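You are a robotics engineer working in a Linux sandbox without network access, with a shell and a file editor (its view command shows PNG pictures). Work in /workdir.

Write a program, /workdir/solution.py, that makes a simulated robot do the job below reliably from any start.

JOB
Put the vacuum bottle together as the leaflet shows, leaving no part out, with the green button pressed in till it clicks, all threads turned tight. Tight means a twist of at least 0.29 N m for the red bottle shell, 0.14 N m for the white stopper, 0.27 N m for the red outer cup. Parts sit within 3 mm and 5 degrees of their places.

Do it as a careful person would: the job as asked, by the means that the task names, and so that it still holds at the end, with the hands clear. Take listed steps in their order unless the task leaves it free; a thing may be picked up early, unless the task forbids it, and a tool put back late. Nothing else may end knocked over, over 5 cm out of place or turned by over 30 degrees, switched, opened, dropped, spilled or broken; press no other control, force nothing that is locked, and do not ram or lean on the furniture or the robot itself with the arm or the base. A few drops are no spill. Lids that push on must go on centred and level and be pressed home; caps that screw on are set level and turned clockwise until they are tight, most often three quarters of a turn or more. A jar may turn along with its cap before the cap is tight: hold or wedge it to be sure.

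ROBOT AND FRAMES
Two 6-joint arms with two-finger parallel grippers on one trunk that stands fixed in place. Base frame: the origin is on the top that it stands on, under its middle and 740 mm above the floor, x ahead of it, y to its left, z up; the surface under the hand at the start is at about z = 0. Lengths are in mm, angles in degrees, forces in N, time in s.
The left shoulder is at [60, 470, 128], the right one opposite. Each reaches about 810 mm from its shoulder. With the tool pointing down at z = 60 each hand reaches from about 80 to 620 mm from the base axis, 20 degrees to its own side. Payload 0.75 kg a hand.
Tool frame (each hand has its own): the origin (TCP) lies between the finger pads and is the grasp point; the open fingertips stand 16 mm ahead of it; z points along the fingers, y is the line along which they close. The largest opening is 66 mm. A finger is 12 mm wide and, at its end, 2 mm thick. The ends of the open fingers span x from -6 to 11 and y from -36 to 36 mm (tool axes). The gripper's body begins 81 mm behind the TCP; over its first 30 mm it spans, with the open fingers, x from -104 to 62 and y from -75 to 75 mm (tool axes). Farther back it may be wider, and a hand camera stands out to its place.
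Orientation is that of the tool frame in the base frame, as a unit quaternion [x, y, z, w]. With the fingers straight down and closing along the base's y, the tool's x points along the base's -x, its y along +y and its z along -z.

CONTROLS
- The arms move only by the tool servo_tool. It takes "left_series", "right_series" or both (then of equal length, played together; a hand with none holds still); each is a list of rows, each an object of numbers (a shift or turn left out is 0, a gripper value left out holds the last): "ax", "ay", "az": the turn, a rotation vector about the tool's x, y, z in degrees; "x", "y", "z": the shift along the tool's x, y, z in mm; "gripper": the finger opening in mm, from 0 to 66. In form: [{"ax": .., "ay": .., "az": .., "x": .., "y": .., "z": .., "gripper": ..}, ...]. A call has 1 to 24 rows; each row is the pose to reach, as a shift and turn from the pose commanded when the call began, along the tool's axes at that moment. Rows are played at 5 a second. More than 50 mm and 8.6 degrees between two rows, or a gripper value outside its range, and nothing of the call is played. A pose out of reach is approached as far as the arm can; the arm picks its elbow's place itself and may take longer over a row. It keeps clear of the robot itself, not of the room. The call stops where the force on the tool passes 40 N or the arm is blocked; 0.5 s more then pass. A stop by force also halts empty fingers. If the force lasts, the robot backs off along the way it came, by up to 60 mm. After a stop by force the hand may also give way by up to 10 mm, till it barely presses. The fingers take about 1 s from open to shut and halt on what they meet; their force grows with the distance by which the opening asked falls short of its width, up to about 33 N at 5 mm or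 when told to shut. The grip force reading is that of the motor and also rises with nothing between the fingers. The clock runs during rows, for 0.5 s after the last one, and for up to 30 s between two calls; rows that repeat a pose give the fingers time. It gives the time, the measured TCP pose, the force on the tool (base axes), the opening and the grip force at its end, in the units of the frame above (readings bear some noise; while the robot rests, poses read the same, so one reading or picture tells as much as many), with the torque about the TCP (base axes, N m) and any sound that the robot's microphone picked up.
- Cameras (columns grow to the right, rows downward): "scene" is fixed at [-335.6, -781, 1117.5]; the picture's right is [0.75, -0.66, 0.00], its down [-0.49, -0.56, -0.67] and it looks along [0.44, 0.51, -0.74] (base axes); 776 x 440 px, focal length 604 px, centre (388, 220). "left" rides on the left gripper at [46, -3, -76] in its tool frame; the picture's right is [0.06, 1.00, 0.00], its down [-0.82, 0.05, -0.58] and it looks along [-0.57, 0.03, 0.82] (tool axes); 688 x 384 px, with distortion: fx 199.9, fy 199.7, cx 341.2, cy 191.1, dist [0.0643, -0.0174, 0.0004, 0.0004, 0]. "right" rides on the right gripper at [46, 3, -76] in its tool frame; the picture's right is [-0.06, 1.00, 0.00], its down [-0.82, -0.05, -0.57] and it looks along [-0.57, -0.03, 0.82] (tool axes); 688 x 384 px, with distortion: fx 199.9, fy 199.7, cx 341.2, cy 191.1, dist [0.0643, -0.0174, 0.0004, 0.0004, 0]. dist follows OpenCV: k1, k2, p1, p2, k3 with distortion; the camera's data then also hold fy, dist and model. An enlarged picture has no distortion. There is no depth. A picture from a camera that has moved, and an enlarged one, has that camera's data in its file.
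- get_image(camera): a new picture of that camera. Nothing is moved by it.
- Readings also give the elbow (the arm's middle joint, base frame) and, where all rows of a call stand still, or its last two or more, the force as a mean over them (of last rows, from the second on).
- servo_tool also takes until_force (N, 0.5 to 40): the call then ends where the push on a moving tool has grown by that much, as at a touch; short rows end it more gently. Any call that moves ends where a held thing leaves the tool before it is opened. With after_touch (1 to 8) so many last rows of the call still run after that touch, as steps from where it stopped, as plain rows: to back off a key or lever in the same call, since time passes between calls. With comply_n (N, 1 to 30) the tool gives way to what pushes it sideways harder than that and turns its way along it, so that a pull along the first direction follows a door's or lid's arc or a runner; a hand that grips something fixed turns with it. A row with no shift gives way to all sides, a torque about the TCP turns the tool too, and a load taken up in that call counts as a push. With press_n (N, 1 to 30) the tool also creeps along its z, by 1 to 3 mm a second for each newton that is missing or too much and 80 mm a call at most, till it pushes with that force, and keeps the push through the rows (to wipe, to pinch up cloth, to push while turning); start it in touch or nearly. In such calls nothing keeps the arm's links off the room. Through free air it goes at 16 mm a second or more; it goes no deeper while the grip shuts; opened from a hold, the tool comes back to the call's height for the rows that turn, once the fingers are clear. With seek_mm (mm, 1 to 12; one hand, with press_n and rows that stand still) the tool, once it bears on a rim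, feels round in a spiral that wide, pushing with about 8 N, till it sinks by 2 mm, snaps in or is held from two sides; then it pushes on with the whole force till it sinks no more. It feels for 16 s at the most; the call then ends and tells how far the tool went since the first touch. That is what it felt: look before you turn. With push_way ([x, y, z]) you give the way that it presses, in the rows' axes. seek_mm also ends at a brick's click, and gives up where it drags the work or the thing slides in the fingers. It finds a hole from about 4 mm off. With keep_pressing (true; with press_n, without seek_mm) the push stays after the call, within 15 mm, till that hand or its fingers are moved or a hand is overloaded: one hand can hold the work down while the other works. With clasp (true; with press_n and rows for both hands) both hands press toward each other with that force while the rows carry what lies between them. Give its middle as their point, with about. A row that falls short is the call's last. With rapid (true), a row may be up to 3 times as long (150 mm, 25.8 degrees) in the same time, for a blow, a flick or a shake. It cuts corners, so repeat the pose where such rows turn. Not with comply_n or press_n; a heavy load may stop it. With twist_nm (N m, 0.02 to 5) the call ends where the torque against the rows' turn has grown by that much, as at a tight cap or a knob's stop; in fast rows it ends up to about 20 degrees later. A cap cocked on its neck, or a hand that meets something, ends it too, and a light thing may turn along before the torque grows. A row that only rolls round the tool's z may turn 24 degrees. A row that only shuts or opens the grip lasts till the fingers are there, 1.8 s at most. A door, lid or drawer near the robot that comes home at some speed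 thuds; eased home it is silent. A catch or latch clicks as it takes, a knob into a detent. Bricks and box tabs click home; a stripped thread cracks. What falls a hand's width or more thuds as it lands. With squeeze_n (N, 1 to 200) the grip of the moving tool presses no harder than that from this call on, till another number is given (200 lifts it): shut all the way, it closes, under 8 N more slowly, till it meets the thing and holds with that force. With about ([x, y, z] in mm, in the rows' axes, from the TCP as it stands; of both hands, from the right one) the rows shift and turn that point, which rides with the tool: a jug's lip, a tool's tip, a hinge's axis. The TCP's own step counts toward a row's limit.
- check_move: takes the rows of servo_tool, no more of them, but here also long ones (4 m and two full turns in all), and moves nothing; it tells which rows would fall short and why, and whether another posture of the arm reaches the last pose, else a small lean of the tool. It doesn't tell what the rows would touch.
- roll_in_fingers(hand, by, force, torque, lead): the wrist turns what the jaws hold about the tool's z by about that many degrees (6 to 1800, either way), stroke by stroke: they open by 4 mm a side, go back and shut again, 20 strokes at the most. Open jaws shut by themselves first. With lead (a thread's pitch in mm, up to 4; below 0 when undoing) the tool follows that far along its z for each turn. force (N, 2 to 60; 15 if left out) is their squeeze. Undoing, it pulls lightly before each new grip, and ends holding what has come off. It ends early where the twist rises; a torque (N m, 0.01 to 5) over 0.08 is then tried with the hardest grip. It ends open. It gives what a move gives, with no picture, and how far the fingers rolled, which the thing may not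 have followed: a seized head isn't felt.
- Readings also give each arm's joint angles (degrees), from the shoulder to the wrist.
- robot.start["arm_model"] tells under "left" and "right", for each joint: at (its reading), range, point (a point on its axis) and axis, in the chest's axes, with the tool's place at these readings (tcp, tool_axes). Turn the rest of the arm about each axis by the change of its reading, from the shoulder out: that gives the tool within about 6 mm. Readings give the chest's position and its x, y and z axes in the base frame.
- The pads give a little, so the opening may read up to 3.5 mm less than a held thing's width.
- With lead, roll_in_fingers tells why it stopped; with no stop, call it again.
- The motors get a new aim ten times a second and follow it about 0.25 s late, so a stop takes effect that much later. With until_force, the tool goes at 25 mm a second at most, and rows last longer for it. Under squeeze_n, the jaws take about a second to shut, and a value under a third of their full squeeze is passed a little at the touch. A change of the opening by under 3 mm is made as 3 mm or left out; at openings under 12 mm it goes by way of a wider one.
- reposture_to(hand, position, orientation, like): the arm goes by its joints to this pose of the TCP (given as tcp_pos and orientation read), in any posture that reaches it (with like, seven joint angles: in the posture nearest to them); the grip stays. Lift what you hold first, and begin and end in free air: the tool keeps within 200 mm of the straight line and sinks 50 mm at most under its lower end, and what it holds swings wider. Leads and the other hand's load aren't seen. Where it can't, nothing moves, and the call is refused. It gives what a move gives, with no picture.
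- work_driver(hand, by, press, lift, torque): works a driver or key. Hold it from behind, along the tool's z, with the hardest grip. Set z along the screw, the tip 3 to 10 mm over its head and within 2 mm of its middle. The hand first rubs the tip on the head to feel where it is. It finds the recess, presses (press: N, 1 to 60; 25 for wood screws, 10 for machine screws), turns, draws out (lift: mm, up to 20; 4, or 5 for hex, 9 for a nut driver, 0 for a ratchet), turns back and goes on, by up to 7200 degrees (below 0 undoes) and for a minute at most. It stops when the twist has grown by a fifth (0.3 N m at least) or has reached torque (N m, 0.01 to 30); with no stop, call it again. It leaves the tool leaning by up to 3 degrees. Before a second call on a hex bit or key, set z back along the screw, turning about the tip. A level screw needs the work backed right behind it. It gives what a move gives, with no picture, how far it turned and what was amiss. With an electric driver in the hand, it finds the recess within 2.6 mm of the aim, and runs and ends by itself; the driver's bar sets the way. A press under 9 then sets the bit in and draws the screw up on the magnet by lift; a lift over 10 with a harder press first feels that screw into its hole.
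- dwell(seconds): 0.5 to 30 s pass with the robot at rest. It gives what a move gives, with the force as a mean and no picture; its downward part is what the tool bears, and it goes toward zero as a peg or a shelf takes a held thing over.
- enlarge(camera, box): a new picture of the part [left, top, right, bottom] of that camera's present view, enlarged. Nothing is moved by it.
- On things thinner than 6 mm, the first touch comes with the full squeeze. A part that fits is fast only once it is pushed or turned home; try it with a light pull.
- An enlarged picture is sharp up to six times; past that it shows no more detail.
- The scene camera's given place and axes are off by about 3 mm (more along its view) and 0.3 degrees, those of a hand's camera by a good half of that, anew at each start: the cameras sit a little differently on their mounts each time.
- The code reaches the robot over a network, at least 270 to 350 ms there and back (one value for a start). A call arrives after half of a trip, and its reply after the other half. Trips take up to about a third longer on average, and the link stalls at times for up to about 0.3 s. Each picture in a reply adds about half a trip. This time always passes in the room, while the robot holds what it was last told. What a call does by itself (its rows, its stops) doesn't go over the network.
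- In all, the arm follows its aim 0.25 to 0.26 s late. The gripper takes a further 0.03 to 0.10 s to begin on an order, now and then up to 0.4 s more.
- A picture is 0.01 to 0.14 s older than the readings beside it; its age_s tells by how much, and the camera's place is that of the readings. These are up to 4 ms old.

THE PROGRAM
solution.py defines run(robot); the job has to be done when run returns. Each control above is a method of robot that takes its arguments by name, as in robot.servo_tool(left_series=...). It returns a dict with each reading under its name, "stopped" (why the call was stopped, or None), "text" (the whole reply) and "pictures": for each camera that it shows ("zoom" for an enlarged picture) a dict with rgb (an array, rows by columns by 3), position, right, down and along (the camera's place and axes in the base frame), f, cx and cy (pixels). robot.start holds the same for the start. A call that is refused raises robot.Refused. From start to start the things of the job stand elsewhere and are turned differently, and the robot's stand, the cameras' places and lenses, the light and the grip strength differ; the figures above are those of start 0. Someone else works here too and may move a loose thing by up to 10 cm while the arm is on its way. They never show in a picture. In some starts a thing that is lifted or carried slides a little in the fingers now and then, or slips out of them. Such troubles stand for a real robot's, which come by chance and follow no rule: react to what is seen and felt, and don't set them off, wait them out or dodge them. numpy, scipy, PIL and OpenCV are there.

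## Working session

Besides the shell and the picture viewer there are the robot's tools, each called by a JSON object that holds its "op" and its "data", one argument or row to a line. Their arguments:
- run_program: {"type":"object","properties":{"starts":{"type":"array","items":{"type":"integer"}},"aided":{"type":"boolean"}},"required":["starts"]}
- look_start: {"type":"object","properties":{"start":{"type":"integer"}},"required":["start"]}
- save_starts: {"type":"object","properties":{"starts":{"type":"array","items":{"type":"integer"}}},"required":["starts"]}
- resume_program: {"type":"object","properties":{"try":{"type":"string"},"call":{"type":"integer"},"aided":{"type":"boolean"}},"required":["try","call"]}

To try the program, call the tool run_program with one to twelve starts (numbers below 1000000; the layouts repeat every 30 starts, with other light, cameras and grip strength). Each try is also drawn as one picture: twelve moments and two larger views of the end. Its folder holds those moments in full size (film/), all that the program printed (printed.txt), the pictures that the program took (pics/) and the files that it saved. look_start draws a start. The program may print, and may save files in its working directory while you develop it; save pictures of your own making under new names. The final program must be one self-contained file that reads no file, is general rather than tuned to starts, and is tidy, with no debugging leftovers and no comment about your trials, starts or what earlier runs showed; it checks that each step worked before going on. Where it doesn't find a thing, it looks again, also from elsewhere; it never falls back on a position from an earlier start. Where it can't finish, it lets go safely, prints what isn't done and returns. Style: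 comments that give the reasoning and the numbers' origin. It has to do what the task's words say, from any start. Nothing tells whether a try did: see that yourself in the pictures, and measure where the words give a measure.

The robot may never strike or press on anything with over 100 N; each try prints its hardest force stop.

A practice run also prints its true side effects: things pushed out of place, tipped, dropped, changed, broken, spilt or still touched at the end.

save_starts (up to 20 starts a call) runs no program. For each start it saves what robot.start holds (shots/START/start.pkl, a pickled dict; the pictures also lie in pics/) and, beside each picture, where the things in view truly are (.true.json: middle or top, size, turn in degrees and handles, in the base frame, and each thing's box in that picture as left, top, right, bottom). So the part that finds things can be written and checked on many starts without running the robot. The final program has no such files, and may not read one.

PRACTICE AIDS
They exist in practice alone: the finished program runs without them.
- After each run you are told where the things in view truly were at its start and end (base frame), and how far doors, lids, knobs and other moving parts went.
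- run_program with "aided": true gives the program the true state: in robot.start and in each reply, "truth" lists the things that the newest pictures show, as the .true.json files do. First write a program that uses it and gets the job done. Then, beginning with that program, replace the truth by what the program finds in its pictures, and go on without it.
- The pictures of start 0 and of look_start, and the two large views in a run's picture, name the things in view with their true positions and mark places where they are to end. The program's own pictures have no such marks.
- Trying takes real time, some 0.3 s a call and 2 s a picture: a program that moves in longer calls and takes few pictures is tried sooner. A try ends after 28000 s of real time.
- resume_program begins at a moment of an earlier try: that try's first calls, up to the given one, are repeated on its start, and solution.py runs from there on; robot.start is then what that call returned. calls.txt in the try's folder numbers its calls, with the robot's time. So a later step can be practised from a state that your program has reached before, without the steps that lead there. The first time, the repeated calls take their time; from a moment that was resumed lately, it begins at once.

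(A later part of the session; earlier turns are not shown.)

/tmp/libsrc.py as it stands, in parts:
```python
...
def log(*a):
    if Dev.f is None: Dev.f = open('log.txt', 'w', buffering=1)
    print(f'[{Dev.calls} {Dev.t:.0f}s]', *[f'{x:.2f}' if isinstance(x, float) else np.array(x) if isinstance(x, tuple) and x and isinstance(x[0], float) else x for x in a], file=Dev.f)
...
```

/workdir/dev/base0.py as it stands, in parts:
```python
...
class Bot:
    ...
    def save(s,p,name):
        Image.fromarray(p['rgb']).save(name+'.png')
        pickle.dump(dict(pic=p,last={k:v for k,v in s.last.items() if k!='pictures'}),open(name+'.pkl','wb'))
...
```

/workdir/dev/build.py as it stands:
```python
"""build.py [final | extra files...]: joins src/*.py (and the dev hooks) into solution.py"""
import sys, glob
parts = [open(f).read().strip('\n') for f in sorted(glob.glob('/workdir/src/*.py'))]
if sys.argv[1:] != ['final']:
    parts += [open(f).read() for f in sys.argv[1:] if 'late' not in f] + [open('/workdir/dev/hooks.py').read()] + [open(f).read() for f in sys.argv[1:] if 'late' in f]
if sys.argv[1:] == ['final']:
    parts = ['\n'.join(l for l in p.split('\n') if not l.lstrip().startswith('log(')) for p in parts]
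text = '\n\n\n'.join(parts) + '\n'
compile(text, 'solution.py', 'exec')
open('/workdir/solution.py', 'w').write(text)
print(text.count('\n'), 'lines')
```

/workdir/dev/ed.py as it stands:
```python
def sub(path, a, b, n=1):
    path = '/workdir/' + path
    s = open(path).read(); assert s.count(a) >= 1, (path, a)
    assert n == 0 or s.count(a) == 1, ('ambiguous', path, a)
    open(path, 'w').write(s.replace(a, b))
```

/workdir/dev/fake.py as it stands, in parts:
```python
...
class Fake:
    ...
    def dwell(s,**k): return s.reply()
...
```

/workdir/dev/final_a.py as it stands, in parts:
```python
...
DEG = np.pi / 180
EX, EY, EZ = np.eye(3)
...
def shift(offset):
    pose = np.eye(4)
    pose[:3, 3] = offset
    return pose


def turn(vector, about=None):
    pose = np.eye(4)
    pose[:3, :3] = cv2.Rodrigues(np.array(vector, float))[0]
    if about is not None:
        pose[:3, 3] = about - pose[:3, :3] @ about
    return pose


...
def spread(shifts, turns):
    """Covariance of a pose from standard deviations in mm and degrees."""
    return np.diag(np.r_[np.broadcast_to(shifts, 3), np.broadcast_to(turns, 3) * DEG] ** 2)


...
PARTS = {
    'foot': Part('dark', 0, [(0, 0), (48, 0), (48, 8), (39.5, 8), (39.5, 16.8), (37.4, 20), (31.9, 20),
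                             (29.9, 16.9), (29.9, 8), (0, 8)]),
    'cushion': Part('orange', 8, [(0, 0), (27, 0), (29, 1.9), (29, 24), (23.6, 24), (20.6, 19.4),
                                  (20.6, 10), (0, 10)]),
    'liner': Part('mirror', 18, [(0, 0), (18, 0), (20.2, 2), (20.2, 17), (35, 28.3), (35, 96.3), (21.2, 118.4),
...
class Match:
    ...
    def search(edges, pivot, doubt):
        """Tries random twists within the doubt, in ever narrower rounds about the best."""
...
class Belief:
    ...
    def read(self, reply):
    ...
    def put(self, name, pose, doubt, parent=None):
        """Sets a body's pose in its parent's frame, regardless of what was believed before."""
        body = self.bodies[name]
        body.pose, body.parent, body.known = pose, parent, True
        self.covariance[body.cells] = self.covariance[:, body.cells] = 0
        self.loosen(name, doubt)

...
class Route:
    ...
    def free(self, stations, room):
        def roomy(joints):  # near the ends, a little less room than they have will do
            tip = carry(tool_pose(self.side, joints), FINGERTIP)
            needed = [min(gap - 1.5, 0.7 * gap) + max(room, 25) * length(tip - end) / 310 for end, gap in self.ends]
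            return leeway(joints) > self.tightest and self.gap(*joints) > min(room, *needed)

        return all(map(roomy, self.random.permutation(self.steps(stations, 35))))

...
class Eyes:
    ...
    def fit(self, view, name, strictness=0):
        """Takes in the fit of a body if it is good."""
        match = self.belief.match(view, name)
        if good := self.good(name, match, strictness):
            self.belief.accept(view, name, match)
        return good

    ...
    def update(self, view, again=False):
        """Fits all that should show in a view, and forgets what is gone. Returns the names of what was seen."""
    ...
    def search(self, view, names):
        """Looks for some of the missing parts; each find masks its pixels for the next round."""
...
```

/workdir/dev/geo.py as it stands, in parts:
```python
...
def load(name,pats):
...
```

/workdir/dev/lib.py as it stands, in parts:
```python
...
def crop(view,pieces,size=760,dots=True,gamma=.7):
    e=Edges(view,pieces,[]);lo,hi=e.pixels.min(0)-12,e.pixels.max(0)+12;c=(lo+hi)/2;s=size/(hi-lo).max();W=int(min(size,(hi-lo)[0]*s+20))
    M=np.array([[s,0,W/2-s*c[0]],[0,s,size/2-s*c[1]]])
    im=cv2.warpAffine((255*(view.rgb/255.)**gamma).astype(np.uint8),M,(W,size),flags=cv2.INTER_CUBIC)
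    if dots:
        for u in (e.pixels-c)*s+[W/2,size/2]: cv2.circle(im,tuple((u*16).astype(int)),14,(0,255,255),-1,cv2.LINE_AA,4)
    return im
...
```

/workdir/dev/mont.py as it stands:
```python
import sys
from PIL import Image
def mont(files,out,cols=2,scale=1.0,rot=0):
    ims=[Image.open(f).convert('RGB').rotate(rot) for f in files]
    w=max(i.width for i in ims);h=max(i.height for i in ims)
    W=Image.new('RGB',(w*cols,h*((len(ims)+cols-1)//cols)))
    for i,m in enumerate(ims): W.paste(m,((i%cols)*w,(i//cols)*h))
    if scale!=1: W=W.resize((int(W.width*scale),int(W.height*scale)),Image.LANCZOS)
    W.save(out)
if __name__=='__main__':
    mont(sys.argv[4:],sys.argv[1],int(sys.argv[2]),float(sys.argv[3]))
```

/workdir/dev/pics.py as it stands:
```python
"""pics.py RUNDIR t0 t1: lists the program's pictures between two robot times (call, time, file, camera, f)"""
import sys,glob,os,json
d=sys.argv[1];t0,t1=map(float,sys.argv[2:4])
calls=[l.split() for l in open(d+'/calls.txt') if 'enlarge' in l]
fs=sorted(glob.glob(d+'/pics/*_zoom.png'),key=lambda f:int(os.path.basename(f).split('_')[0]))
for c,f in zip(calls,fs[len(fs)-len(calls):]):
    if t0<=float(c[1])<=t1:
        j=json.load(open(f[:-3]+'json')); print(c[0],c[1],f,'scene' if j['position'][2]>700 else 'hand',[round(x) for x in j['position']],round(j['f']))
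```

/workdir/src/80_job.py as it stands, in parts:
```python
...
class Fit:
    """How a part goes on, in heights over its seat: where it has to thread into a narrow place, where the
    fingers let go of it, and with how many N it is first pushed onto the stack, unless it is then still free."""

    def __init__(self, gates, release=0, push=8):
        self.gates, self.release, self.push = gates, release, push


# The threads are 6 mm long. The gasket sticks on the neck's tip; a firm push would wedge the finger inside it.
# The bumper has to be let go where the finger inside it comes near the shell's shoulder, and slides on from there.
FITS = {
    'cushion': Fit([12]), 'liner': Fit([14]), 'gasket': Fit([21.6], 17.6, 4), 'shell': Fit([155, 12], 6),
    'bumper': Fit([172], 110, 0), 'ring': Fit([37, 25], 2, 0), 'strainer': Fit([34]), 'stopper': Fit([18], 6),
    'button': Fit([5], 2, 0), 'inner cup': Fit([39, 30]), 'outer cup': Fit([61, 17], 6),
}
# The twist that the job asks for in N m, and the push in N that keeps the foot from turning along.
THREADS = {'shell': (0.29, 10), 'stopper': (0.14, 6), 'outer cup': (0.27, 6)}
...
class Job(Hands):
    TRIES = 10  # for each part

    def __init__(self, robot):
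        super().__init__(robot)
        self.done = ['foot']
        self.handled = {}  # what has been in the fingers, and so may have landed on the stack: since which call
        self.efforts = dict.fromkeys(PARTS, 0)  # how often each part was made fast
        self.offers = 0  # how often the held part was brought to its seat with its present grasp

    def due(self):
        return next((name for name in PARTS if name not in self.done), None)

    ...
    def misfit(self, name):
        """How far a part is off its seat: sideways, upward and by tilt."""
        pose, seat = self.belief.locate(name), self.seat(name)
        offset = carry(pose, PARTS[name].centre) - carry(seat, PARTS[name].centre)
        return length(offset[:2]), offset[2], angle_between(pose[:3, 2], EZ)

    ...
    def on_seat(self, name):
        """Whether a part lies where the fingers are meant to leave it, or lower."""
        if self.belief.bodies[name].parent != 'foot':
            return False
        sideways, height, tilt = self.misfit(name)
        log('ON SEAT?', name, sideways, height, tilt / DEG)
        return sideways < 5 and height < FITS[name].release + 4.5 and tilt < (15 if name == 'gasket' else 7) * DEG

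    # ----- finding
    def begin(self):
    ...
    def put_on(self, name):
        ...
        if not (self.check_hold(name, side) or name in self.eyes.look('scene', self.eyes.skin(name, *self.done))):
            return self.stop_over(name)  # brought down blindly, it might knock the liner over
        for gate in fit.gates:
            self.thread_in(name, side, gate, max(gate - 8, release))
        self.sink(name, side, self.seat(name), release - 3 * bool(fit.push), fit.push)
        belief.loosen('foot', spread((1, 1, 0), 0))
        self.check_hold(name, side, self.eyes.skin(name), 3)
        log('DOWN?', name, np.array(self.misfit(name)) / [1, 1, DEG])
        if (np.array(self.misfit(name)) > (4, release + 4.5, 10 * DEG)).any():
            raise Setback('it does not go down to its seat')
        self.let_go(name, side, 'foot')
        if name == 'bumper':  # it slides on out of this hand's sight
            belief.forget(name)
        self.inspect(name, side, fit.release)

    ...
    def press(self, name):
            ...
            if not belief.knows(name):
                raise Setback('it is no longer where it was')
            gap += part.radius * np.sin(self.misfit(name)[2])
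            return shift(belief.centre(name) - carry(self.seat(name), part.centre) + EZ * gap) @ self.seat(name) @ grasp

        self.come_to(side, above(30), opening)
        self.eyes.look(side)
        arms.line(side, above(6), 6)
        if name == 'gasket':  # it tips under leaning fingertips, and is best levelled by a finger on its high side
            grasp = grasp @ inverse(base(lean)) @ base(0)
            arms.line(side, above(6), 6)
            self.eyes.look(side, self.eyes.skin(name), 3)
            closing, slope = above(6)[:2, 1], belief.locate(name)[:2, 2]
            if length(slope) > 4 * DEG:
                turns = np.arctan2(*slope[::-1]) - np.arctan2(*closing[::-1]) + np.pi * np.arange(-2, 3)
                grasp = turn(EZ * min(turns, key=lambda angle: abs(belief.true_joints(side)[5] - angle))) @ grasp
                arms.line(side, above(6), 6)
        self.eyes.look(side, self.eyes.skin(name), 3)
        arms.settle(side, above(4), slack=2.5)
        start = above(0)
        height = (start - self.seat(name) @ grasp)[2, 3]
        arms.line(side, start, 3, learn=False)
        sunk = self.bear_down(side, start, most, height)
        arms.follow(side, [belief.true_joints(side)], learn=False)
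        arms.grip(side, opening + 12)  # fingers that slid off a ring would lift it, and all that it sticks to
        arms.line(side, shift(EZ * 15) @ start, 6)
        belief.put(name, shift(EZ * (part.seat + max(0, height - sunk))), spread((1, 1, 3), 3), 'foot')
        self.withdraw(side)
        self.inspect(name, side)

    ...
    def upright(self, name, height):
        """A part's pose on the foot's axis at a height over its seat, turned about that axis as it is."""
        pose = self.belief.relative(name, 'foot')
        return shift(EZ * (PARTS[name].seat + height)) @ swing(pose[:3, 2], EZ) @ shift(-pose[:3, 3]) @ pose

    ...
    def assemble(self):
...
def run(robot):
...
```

View /tmp/m.png

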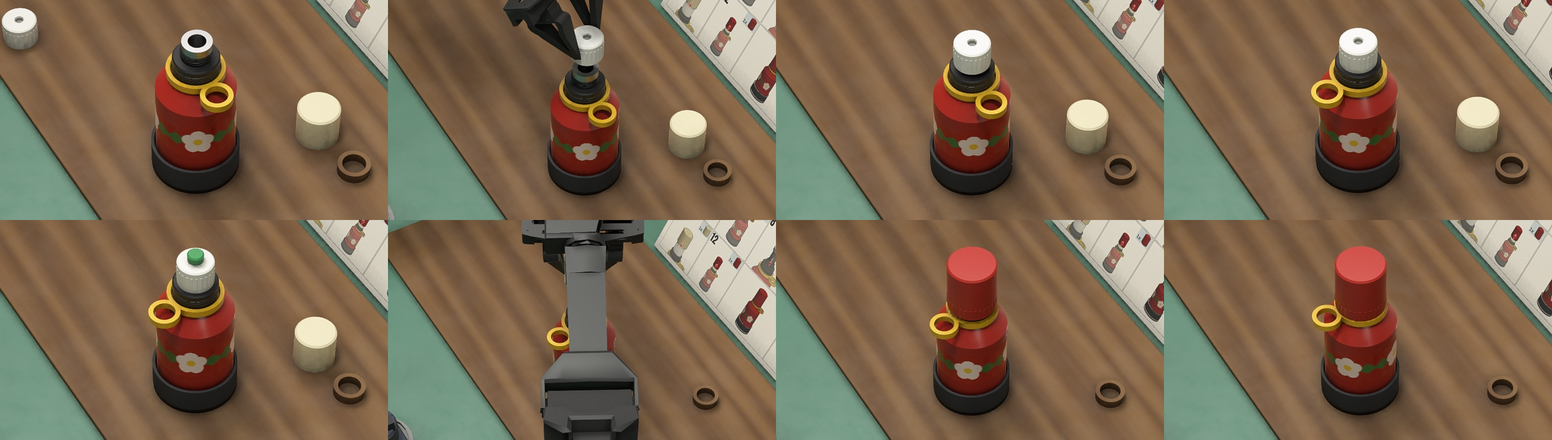

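```bash
cd /workdir && cat > dev/turns.py <<'EOF'
import glob,re,sys,numpy as np
for d in sorted(glob.glob('/workdir/runs/'+sys.argv[1])):
    cur=None;S={};F=None
    for l in open(d+'/log.txt'):
        if m:=re.search(r'STEP (.*) \d+',l): cur=m[1]
        if m:=re.search(r' F \[(.*?)\]',l): F=[float(x) for x in m[1].split(',')]
        if m:=re.search(r'TURN (\d+) M (\S+) dz (\S+)',l): S.setdefault(cur,[]).append((int(m[1]),float(m[2]),F[2],float(m[3])))
    for k,v in S.items():
        if k in sys.argv[2:]:
            a=np.array(v); print(d[-9:],k,'Fz',np.percentile(a[:,2],[5,50,95]).round(0),'free M',np.percentile(a[:30,1],[50,100]).round(2),'dz',a[:,3].min(),'last',' '.join(f'{t}:{m:.2f}/{f:.0f}' for t,m,f,_ in v[-6:]))
EOF
python3 dev/turns.py '049_*' stopper; python3 dev/turns.py '049_*' 'outer cup';  python3 dev/turns.py '049_*' shell
```

```text
start2034 stopper Fz [ 9. 11. 14.] free M [0.08 0.14] dz -2.78 last 300:0.07/13 320:0.09/13 20:0.10/14 40:0.09/14 60:0.13/10 80:0.27/10
start2035 stopper Fz [ 7. 11. 14.] free M [0.07 0.13] dz -2.92 last 300:0.09/13 320:0.06/8 20:0.08/10 40:0.05/14 60:0.10/12 80:0.27/9
start2036 stopper Fz [ 9. 11. 15.] free M [0.06 0.1 ] dz -3.37 last 300:0.10/11 320:0.07/13 20:0.08/13 40:0.06/9 60:0.09/9 80:0.27/9
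start2037 stopper Fz [ 9. 11. 15.] free M [0.08 0.11] dz -3.43 last 300:0.10/10 320:0.08/10 20:0.05/11 40:0.06/10 60:0.10/9 80:0.28/10
start2038 stopper Fz [ 8. 12. 14.] free M [0.07 0.14] dz -2.74 last 320:0.06/12 20:0.10/8 40:0.08/9 60:0.12/8 80:0.10/8 100:0.48/7
start2039 stopper Fz [ 8. 10. 14.] free M [0.07 0.12] dz -2.03 last 300:0.10/15 320:0.06/10 20:0.07/9 40:0.01/10 60:0.15/12 80:0.27/10
start2040 stopper Fz [ 8. 11. 15.] free M [0.08 0.11] dz -3.22 last 300:0.08/10 320:0.08/10 20:0.03/8 40:0.05/11 60:0.10/10 80:0.26/10
start2041 stopper Fz [ 8. 12. 15.] free M [0.08 0.13] dz -3.74 last 300:0.06/12 320:0.07/14 20:0.07/12 40:0.06/14 60:0.10/6 80:0.30/10
start2042 stopper Fz [ 8. 10. 14.] free M [0.08 0.1 ] dz -3.11 last 320:0.07/13 20:0.07/8 40:0.04/7 60:0.16/8 66:0.07/8 86:0.57/10
start2043 stopper Fz [ 9. 11. 15.] free M [0.07 0.12] dz -2.48 last 320:0.05/11 20:0.05/12 40:0.09/10 60:0.12/10 80:0.03/11 100:0.55/14
start2044 stopper Fz [10. 12. 15.] free M [0.07 0.09] dz -3.27 last 320:0.07/12 20:0.07/13 40:0.09/12 60:0.05/12 80:0.09/11 100:0.30/12
start2045 stopper Fz [10. 11. 14.] free M [0.06 0.11] dz -2.73 last 320:0.07/12 20:0.05/12 40:0.09/11 60:0.15/12 80:0.09/12 100:0.55/10
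start2034 outer cup Fz [ 9. 10. 15.] free M [0.1  0.14] dz -3.53 last 320:0.10/12 20:0.10/10 40:0.11/10 60:0.08/9 80:0.08/10 100:0.62/14
start2035 outer cup Fz [ 9. 12. 15.] free M [0.08 0.12] dz -3.1 last 20:0.04/11 40:0.06/13 60:0.08/12 80:0.07/13 100:0.41/10 106:0.59/14
start2036 outer cup Fz [ 8. 10. 14.] free M [0.08 0.14] dz -3.13 last 320:0.09/9 20:0.08/11 40:0.10/14 60:0.08/11 80:0.07/10 100:0.52/11
start2037 outer cup Fz [ 9. 11. 15.] free M [0.1  0.13] dz -3.15 last 40:0.10/10 60:0.12/12 80:0.10/11 100:0.23/10 106:0.42/10 112:0.53/10
start2038 outer cup Fz [10. 12. 14.] free M [0.08 0.12] dz -5.74 last 320:0.10/10 20:0.08/11 40:0.10/10 60:0.07/11 80:0.15/11 100:0.65/10
start2039 outer cup Fz [ 9. 11. 15.] free M [0.08 0.12] dz -3.27 last 320:0.11/11 20:0.08/12 40:0.10/10 60:0.10/10 80:0.05/10 100:0.51/10
start2040 outer cup Fz [ 9. 10. 14.] free M [0.09 0.14] dz -3.34 last 320:0.07/11 20:0.09/12 40:0.11/12 60:0.07/11 80:0.10/11 100:0.68/10
start2041 outer cup Fz [ 8. 12. 15.] free M [0.09 0.13] dz -3.04 last 20:0.10/9 40:0.10/9 60:0.12/8 80:0.05/10 100:0.38/7 106:0.58/10
start2042 outer cup Fz [ 9. 11. 15.] free M [0.08 0.13] dz -3.16 last 320:0.06/14 20:0.07/12 40:0.08/11 60:0.13/9 80:0.13/11 100:0.72/10
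start2043 outer cup Fz [ 9. 12. 15.] free M [0.08 0.13] dz -2.52 last 320:0.11/10 20:0.09/12 40:0.08/12 60:0.09/12 80:0.14/9 100:0.71/15
start2044 outer cup Fz [ 6. 10. 13.] free M [0.08 0.12] dz -3.39 last 320:0.06/7 20:0.10/9 40:0.09/7 60:0.07/8 80:0.07/7 100:0.55/6
start2045 outer cup Fz [10. 11. 14.] free M [0.08 0.12] dz -2.85 last 320:0.11/12 20:0.12/11 40:0.10/11 60:0.10/11 80:0.04/12 100:0.68/12
start2034 shell Fz [13. 15. 18.] free M [0.13 0.16] dz -5.69 last 280:0.09/15 300:0.17/16 306:0.24/17 312:0.38/14 318:0.46/15 320:0.52/14
start2035 shell Fz [13. 16. 17.] free M [0.11 0.16] dz -5.66 last 320:0.12/17 20:0.10/16 40:0.10/17 60:0.09/15 80:0.13/15 100:0.54/16
start2036 shell Fz [14. 16. 17.] free M [0.11 0.15] dz -4.45 last 40:0.12/14 60:0.13/16 80:0.29/14 86:0.40/15 92:0.42/15 98:0.55/14
start2037 shell Fz [14. 15. 18.] free M [0.11 0.16] dz -7.96 last 60:0.14/14 80:0.13/15 100:0.08/15 120:0.14/15 140:0.41/16 146:0.50/15
start2038 shell Fz [14. 16. 18.] free M [0.11 0.15] dz -8.64 last 40:0.07/17 60:0.14/14 80:0.10/15 100:0.31/17 106:0.40/17 112:0.49/16
start2039 shell Fz [13. 15. 18.] free M [0.09 0.16] dz -4.5 last 20:0.13/14 40:0.11/14 60:0.03/15 80:0.17/12 86:0.46/14 92:0.51/18
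start2040 shell Fz [14. 15. 18.] free M [0.1  0.16] dz -9.07 last 80:0.08/15 100:0.10/14 120:0.11/15 140:0.09/14 160:0.44/16 166:0.54/16
start2041 shell Fz [14. 16. 18.] free M [0.11 0.14] dz -7.56 last 60:0.14/16 80:0.13/16 100:0.30/16 106:0.43/14 112:0.44/19 118:0.51/16
start2042 shell Fz [13. 15. 18.] free M [0.11 0.16] dz -8.45 last 100:0.09/14 120:0.10/15 140:0.14/14 160:0.39/17 166:0.47/17 172:0.58/14
start2043 shell Fz [13. 15. 18.] free M [0.11 0.15] dz -3.71 last 20:0.08/15 40:0.15/15 60:0.21/14 66:0.34/14 72:0.35/16 78:0.49/13
start2044 shell Fz [13. 16. 18.] free M [0.1  0.13] dz -7.9 last 60:0.10/17 80:0.11/16 100:0.13/16 120:0.35/15 126:0.42/17 132:0.50/17
start2045 shell Fz [13. 16. 18.] free M [0.11 0.16] dz -6.48 last 20:0.09/16 40:0.08/14 60:0.14/16 80:0.32/16 86:0.42/16 92:0.54/17
```

```bash
cd /workdir && python3 dev/pics.py runs/050_start3008 912 1074 | sed 's#runs/050_start3008/pics/##'; python3 dev/mont.py /tmp/m.png 4 0.55 $(python3 dev/pics.py runs/050_start3008 912 1074 | cut -d' ' -f3 | tail -8)
```

```text
528 920.8 582_zoom.png hand [263, -104, 310] 190
529 921.7 583_zoom.png hand [263, -104, 310] 666
531 924.0 585_zoom.png hand [266, -104, 296] 406
533 926.7 587_zoom.png hand [270, -96, 267] 404
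537 939.3 591_zoom.png hand [344, -16, 280] 404
562 990.5 617_zoom.png hand [344, -14, 278] 404
586 1039.8 642_zoom.png hand [344, -12, 276] 404
601 1064.3 657_zoom.png hand [329, -77, 319] 414
604 1073.8 661_zoom.png scene [-300, -1057, 1438] 3235
```

View /tmp/m.png

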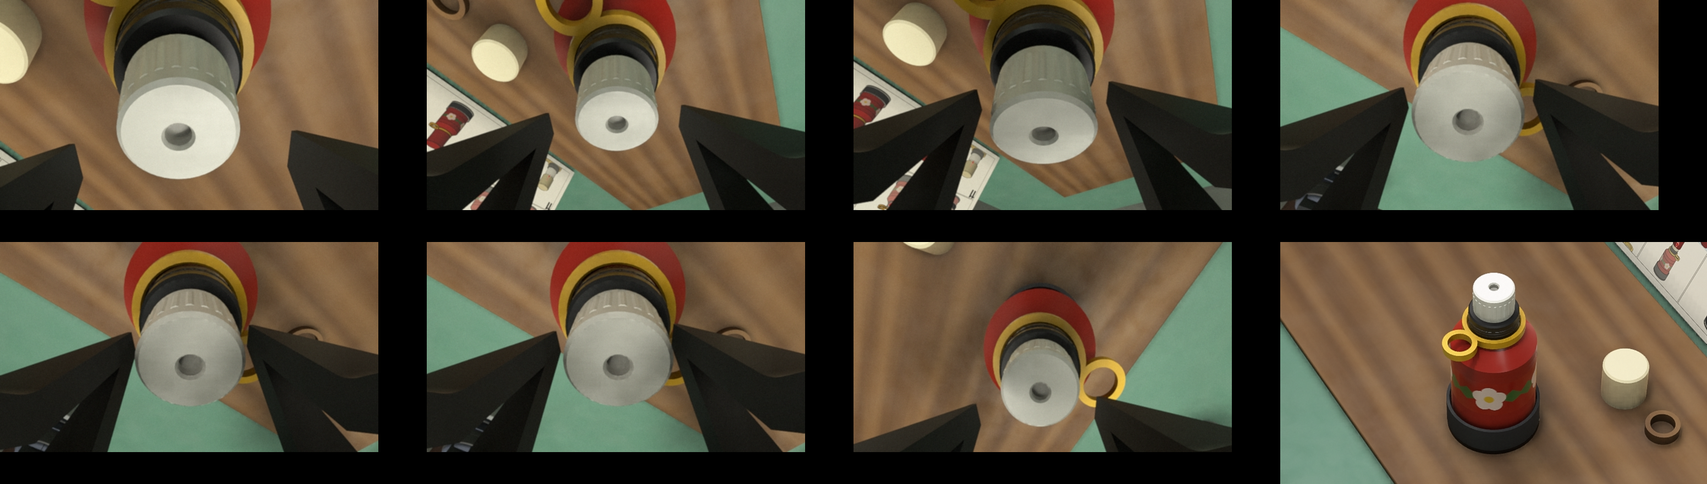

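```bash
cd /workdir && cat > /tmp/e.py <<'EOF'
exec(open('/workdir/dev/ed.py').read())
sub('src/80_job.py', '''    fingers let go of it, and with how many N it is first pushed onto the stack, unless it is then still free."""

    def __init__(self, gates, release=0, push=8):
        self.gates, self.release, self.push = gates, release, push
''', '''    fingers let go of it, and with how many N it is first pushed onto the stack, unless it is then still free.
    If it jams up to some mm higher than that and is cocked by up to some degrees, making it fast will mend it."""

    def __init__(self, gates, release=0, push=8, higher=4.5, cocked=7):
        self.gates, self.release, self.push, self.higher, self.cocked = gates, release, push, higher, cocked * DEG
''')
sub('src/80_job.py', '''FITS = {
    'cushion': Fit([12]), 'liner': Fit([14]), 'gasket': Fit([21.6], 17.6, 4), 'shell': Fit([155, 12], 6),
    'bumper': Fit([172], 110, 0), 'ring': Fit([37, 25], 2, 0), 'strainer': Fit([34]), 'stopper': Fit([18], 6),
    'button': Fit([5], 2, 0), 'inner cup': Fit([39, 30]), 'outer cup': Fit([61, 17], 6),
}
''', '''# The ring's play lets it cock by 13 degrees anywhere on the neck, where the weight of its eye then locks it.
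FITS = {
    'cushion': Fit([12], higher=5.5, cocked=10),
    'liner': Fit([14]),
    'gasket': Fit([21.6], 17.6, push=4, cocked=15),
    'shell': Fit([155, 12], 6),
    'bumper': Fit([172], 110, push=0),
    'ring': Fit([37, 25], 2, push=0, higher=16, cocked=20),
    'strainer': Fit([34]),
    'stopper': Fit([18], 6),
    'button': Fit([5], 2, push=0),
    'inner cup': Fit([39, 30]),
    'outer cup': Fit([61, 17], 6),
}
''')
sub('src/80_job.py', """        sideways, height, tilt = self.misfit(name)
        log('ON SEAT?', name, sideways, height, tilt / DEG)
        return sideways < 5 and height < FITS[name].release + 4.5 and tilt < (15 if name == 'gasket' else 7) * DEG
""", """        fit, (sideways, height, tilt) = FITS[name], self.misfit(name)
        log('ON SEAT?', name, sideways, height, tilt / DEG)
        return sideways < 5 and height < fit.release + fit.higher and tilt < fit.cocked
""")
sub('src/80_job.py', "(4, release + 4.5, 10 * DEG)).any()", "(4, release + fit.higher, max(fit.cocked, 10 * DEG))).any()")
sub('src/80_job.py', """        if name == 'gasket':  # it tips under leaning fingertips, and is best levelled by a finger on its high side
""", """        # What is apt to cock tips under leaning fingertips, and is best levelled by a finger on its high side.
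        if name in ('cushion', 'gasket', 'ring'):
""")
EOF
python3 /tmp/e.py
cat > dev/late_fresh.py <<'EOF'
# resumes a try that has no checkpoint: a new belief, with the first DONE parts on the foot
DONE, STOP_AT = 6, 'strainer'
RESUME = 1
def resumed(robot):
    for c in ('scene', 'left', 'right'):
        r = robot.get_image(camera=c); robot.start.setdefault('pictures', {}); robot.start['pictures'][c] = r['pictures'][c]
    robot.start['pictures'].pop('zoom', None)
    robot.start.update({k: v for k, v in robot.dwell(seconds=0.5).items() if k != 'pictures'})
    job = Job(robot); job.done = list(PARTS)[:DONE]
    for n in job.done[1:]: job.belief.put(n, shift(EZ * PARTS[n].seat) @ turn(-EZ * 92 * DEG), spread(0.5, (0.5, 0.5, 5)), 'foot')
    job.begin()
    return job
def experiment(job):
    old = Job.advance
    def advance(self, name):
        if name == STOP_AT: raise KeyboardInterrupt
        return old(self, name)
    Job.advance = advance
    if FOOT:
        job.belief.put('foot', shift((*FOOT, 8)), spread((3, 3, 0.4), (0.4, 0.4, 5)))
    if ON_STACK:
        job.handled[job.due()] = 0; job.belief.bodies[job.due()].pose = shift((*FOOT, 200))
    try: job.assemble()
    except KeyboardInterrupt: pass
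    print(job.done)
FOOT, ON_STACK = (310, 15), True
EOF
python3 dev/build.py dev/late_fresh.py; sed -n 652,657p runs/050_start3006/calls.txt
```

```text
2683 lines
652 1202.8 s enlarge
653 1204.5 s enlarge
654 1214.6 s servo_tool
655 1215.0 s enlarge
656 1215.7 s enlarge
657 1216.5 s enlarge
```

{"op": "resume_program", "data": {
  "try": "050_start3006",
  "call": 654,
  "aided": true
}}

```text
start 3006: the program ran to its end; ended at 1343 s after 68 calls; force stops 0; side effects: none; picture: runs/051_start3006/film.png
truly, at the start (base frame, mm): orange cushion middle [213.0, -162.0, 20.0], turned -42.0 degrees; bottle liner middle [389.0, -156.0, 81.0], turned -78.0 degrees; grey bumper ring middle [527.0, -288.0, 23.0], turned 144.0 degrees; yellow carrying ring middle [324.0, 398.0, 12.0], turned 13.0 degrees; tea strainer middle [324.0, 110.0, 30.0], turned -35.0 degrees; cream inner cup middle [461.0, 7.0, 30.0], turned 28.0 degrees; red bottle shell middle [428.0, 228.0, 51.0], turned 141.0 degrees; white stopper middle [227.0, 321.0, 23.0], turned -147.0 degrees; green pouring button middle [291.0, -394.0, 15.0], turned -23.0 degrees; red outer cup middle [320.0, -253.0, 41.0], turned 3.0 degrees; bottle foot middle [308.0, 10.0, 18.0], turned -90.0 degrees; bottle work board middle [363.0, 10.0, 10.0], turned -90.0 degrees; leaflet middle [656.0, 10.0, 133.0], turned -90.0 degrees
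truly, at the end (base frame, mm): bottle liner middle [309.0, 13.0, 98.0], turned -65.0 degrees; grey bumper ring middle [309.0, 13.0, 31.0], turned -160.0 degrees; yellow carrying ring middle [308.0, -3.0, 155.0], turned -92.0 degrees; tea strainer middle [324.0, 110.0, 30.0], turned -35.0 degrees; cream inner cup middle [461.0, 7.0, 30.0], turned 28.0 degrees; red bottle shell middle [309.0, 12.0, 102.0], turned 155.0 degrees; white stopper middle [227.0, 321.0, 23.0], turned -147.0 degrees; green pouring button middle [291.0, -394.0, 15.0], turned -23.0 degrees; red outer cup middle [320.0, -253.0, 41.0], turned 3.0 degrees
['foot', 'cushion', 'liner', 'gasket', 'shell', 'bumper', 'ring']
```

```bash
cd /workdir; dev/L 51_3006 0 70 | grep -v "FOUND\|ORIENT" | cut -c1-170; V=2 dev/L 51_3006 0 70 | grep -E "\+ ring" | cut -c1-150
```

```text
[1 0s] PARKING [array([ -5., -35., 120.,   0.,  85.,   0.]), array([-130.,  -10.,  100.,    0.,   85.,    0.])]
[1 0s] STEP ring 1 
[9 0s] ON STACK? ring 1.07
[9 0s] GO AND SEE 0.07 left
[14 1246s] LOOKOUT right 30 ['strainer']
[19 1261s] LOOKOUT right 0 ['strainer']
[22 1264s] LOOKOUT right 60 ['strainer']
[26 1270s] LOOKOUT right 25 ['strainer']
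[28 1276s] LOOKOUT right 75 ['strainer']
[32 1280s] LOOKOUT right -15 ['strainer']
[34 1287s] LOOKOUT left -40 ['strainer']
[38 1295s] ON SEAT? ring 0.19 12.48 13.37
[38 1295s] ON SEAT? ring 0.19 12.48 13.37
[38 1295s] PRESS ring 0.76 ('left',) (-15,)
[53 1324s] PUSH 4 sunk 2.75 off [0.03 1.94] F [-0.6, 1.4, 5.7] None
[54 1326s] PUSH 4 sunk 13.03 off [-0.11  1.38] F [-2.4, 3.9, 2.1] None
[55 1327s] PUSH 4 sunk 13.48 off [-0.1   1.66] F [1.0, -2.0, 15.1] None
[56 1328s] PUSH 9 sunk 13.56 off [-0.11  1.45] F [-1.9, 2.7, 16.7] None
[57 1330s] PUSH 10 sunk 13.56 off [-0.    1.15] F [-0.6, 2.1, 17.3] None
[64 1342s] SEATED? ring [0.4  2.16 1.28]
[64 1342s] STEP strainer 1 
[64 1342s] END cpu 32.81
[13 1246s]       + ring       q0.70 vis0.61 n90 sur1.4 jump [-2.3  2.1  0.7] [-0.7 -0.5 -0.7] err[1.5 1.  0.4] tilt 13.7/14
[14 1246s]       + ring       q0.77 vis0.62 n244 sur0.6 jump [-0.1  0.6 -0.8] [-0.5 -0.5 -0.4] err[1.1 1.3 1.1] tilt 13.0/14
[19 1261s]       + ring       q0.68 vis0.54 n55 sur0.3 jump [-0.2  0.2 -0. ] [-0.  0.  0.] err[1.1 1.2 1.1] tilt 13.0/14
[24 1270s]       + ring       q0.76 vis0.86 n89 sur0.2 jump [0.1 0.1 0.1] [-0.1  0.  -0.1] err[-1.   0.5  1.1] tilt 13.0/14
[30 1280s]       + ring       q0.59 vis0.80 n79 sur0.7 jump [-0.2  0.3 -0.4] [-0.  -0.1 -0.1] err[-1.5  0.2  1.2] tilt 13.0/14
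[31 1280s]       + ring       q0.65 vis0.79 n364 sur1.5 jump [ 0.2 -0.6 -1. ] [-0.6  0.4 -0.4] err[-2.1 -0.1  1. ] tilt 13.2/14
[32 1280s]       + ring       q0.74 vis0.34 n156 sur1.0 jump [ 0.2  0.  -0.2] [-0.4  0.2 -0. ] err[-2.2 -0.1  1. ] tilt 13.4/14
[41 1303s]       + ring       q0.85 vis0.72 n171 sur0.7 jump [-0.   0.3 -0.5] [-0.2 -0.2 -0.2] err[-2.2 -1.   1. ] tilt 13.3/14
[44 1307s]       + ring       q0.63 vis0.74 n474 sur1.9 jump [0.  0.4 0.2] [-0.4 -0.5 -0.1] err[-2.6 -0.8  1. ] tilt 13.2/14
[47 1315s]       + ring       q0.66 vis0.72 n467 sur0.9 jump [-0.   0.1  0.2] [ 1.  -0.4 -0. ] err[-2.3 -1.2  0.9] tilt 13.2/14
[62 1337s]       + ring       q0.51 vis0.70 n326 sur1.6 jump [-0.2 -2.2  4. ] [-1.7 -1.9  3.2] err[13.5 13.7  2.3] tilt 1.3/0
```

```bash
cd /workdir && cat > /tmp/e.py <<'EOF'
exec(open('/workdir/dev/ed.py').read())
sub('src/80_job.py', "belief.put(name, shift(EZ * (part.seat + max(0, height - sunk))), spread((1, 1, 3), 3), 'foot')", "belief.put(name, self.upright(name, max(0, height - sunk)), spread((1, 1, 3), 3), 'foot')")
sub('src/80_job.py', "    TRIES = 10  # for each part", "    TRIES = 15  # for each part; setting it down for a new grasp counts as one")
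EOF
python3 /tmp/e.py; cat > /tmp/t.py <<'EOF'
import json,glob,os,numpy as np,subprocess
from PIL import Image,ImageDraw
out=subprocess.run('python3 dev/pics.py runs/050_start3009 1000 1160',shell=True,capture_output=True,text=True).stdout.split('\n')
ims=[]
for l in out:
    if not l: continue
    f=l.split()[2];j=json.load(open(f[:-3]+'json'));p=np.array([538,-89,20.])-j['position'];c=np.array([j['right'],j['down'],j['along']])@p
    if c[2]<0: continue
    u=j['cx']+j['f']*c[0]/c[2];v=j['cy']+j['f']*c[1]/c[2];im=Image.open(f).convert('RGB')
    if 0<u<im.width and 0<v<im.height:
        r=j['f']*70/c[2];t=im.crop((int(u-r),int(v-r),int(u+r),int(v+r))).resize((260,260),Image.BICUBIC);ImageDraw.Draw(t).text((2,2),f"{l.split()[0]} {[round(x) for x in j['position']]} f{j['f']:.0f}",fill='cyan');ims.append(t)
ims=ims[:18];W=Image.new('RGB',(260*6,260*((len(ims)+5)//6)))
for i,m in enumerate(ims): W.paste(m,(i%6*260,i//6*260))
W.save('/tmp/m.png')
EOF
python3 /tmp/t.py
```

```text
(no output)
```

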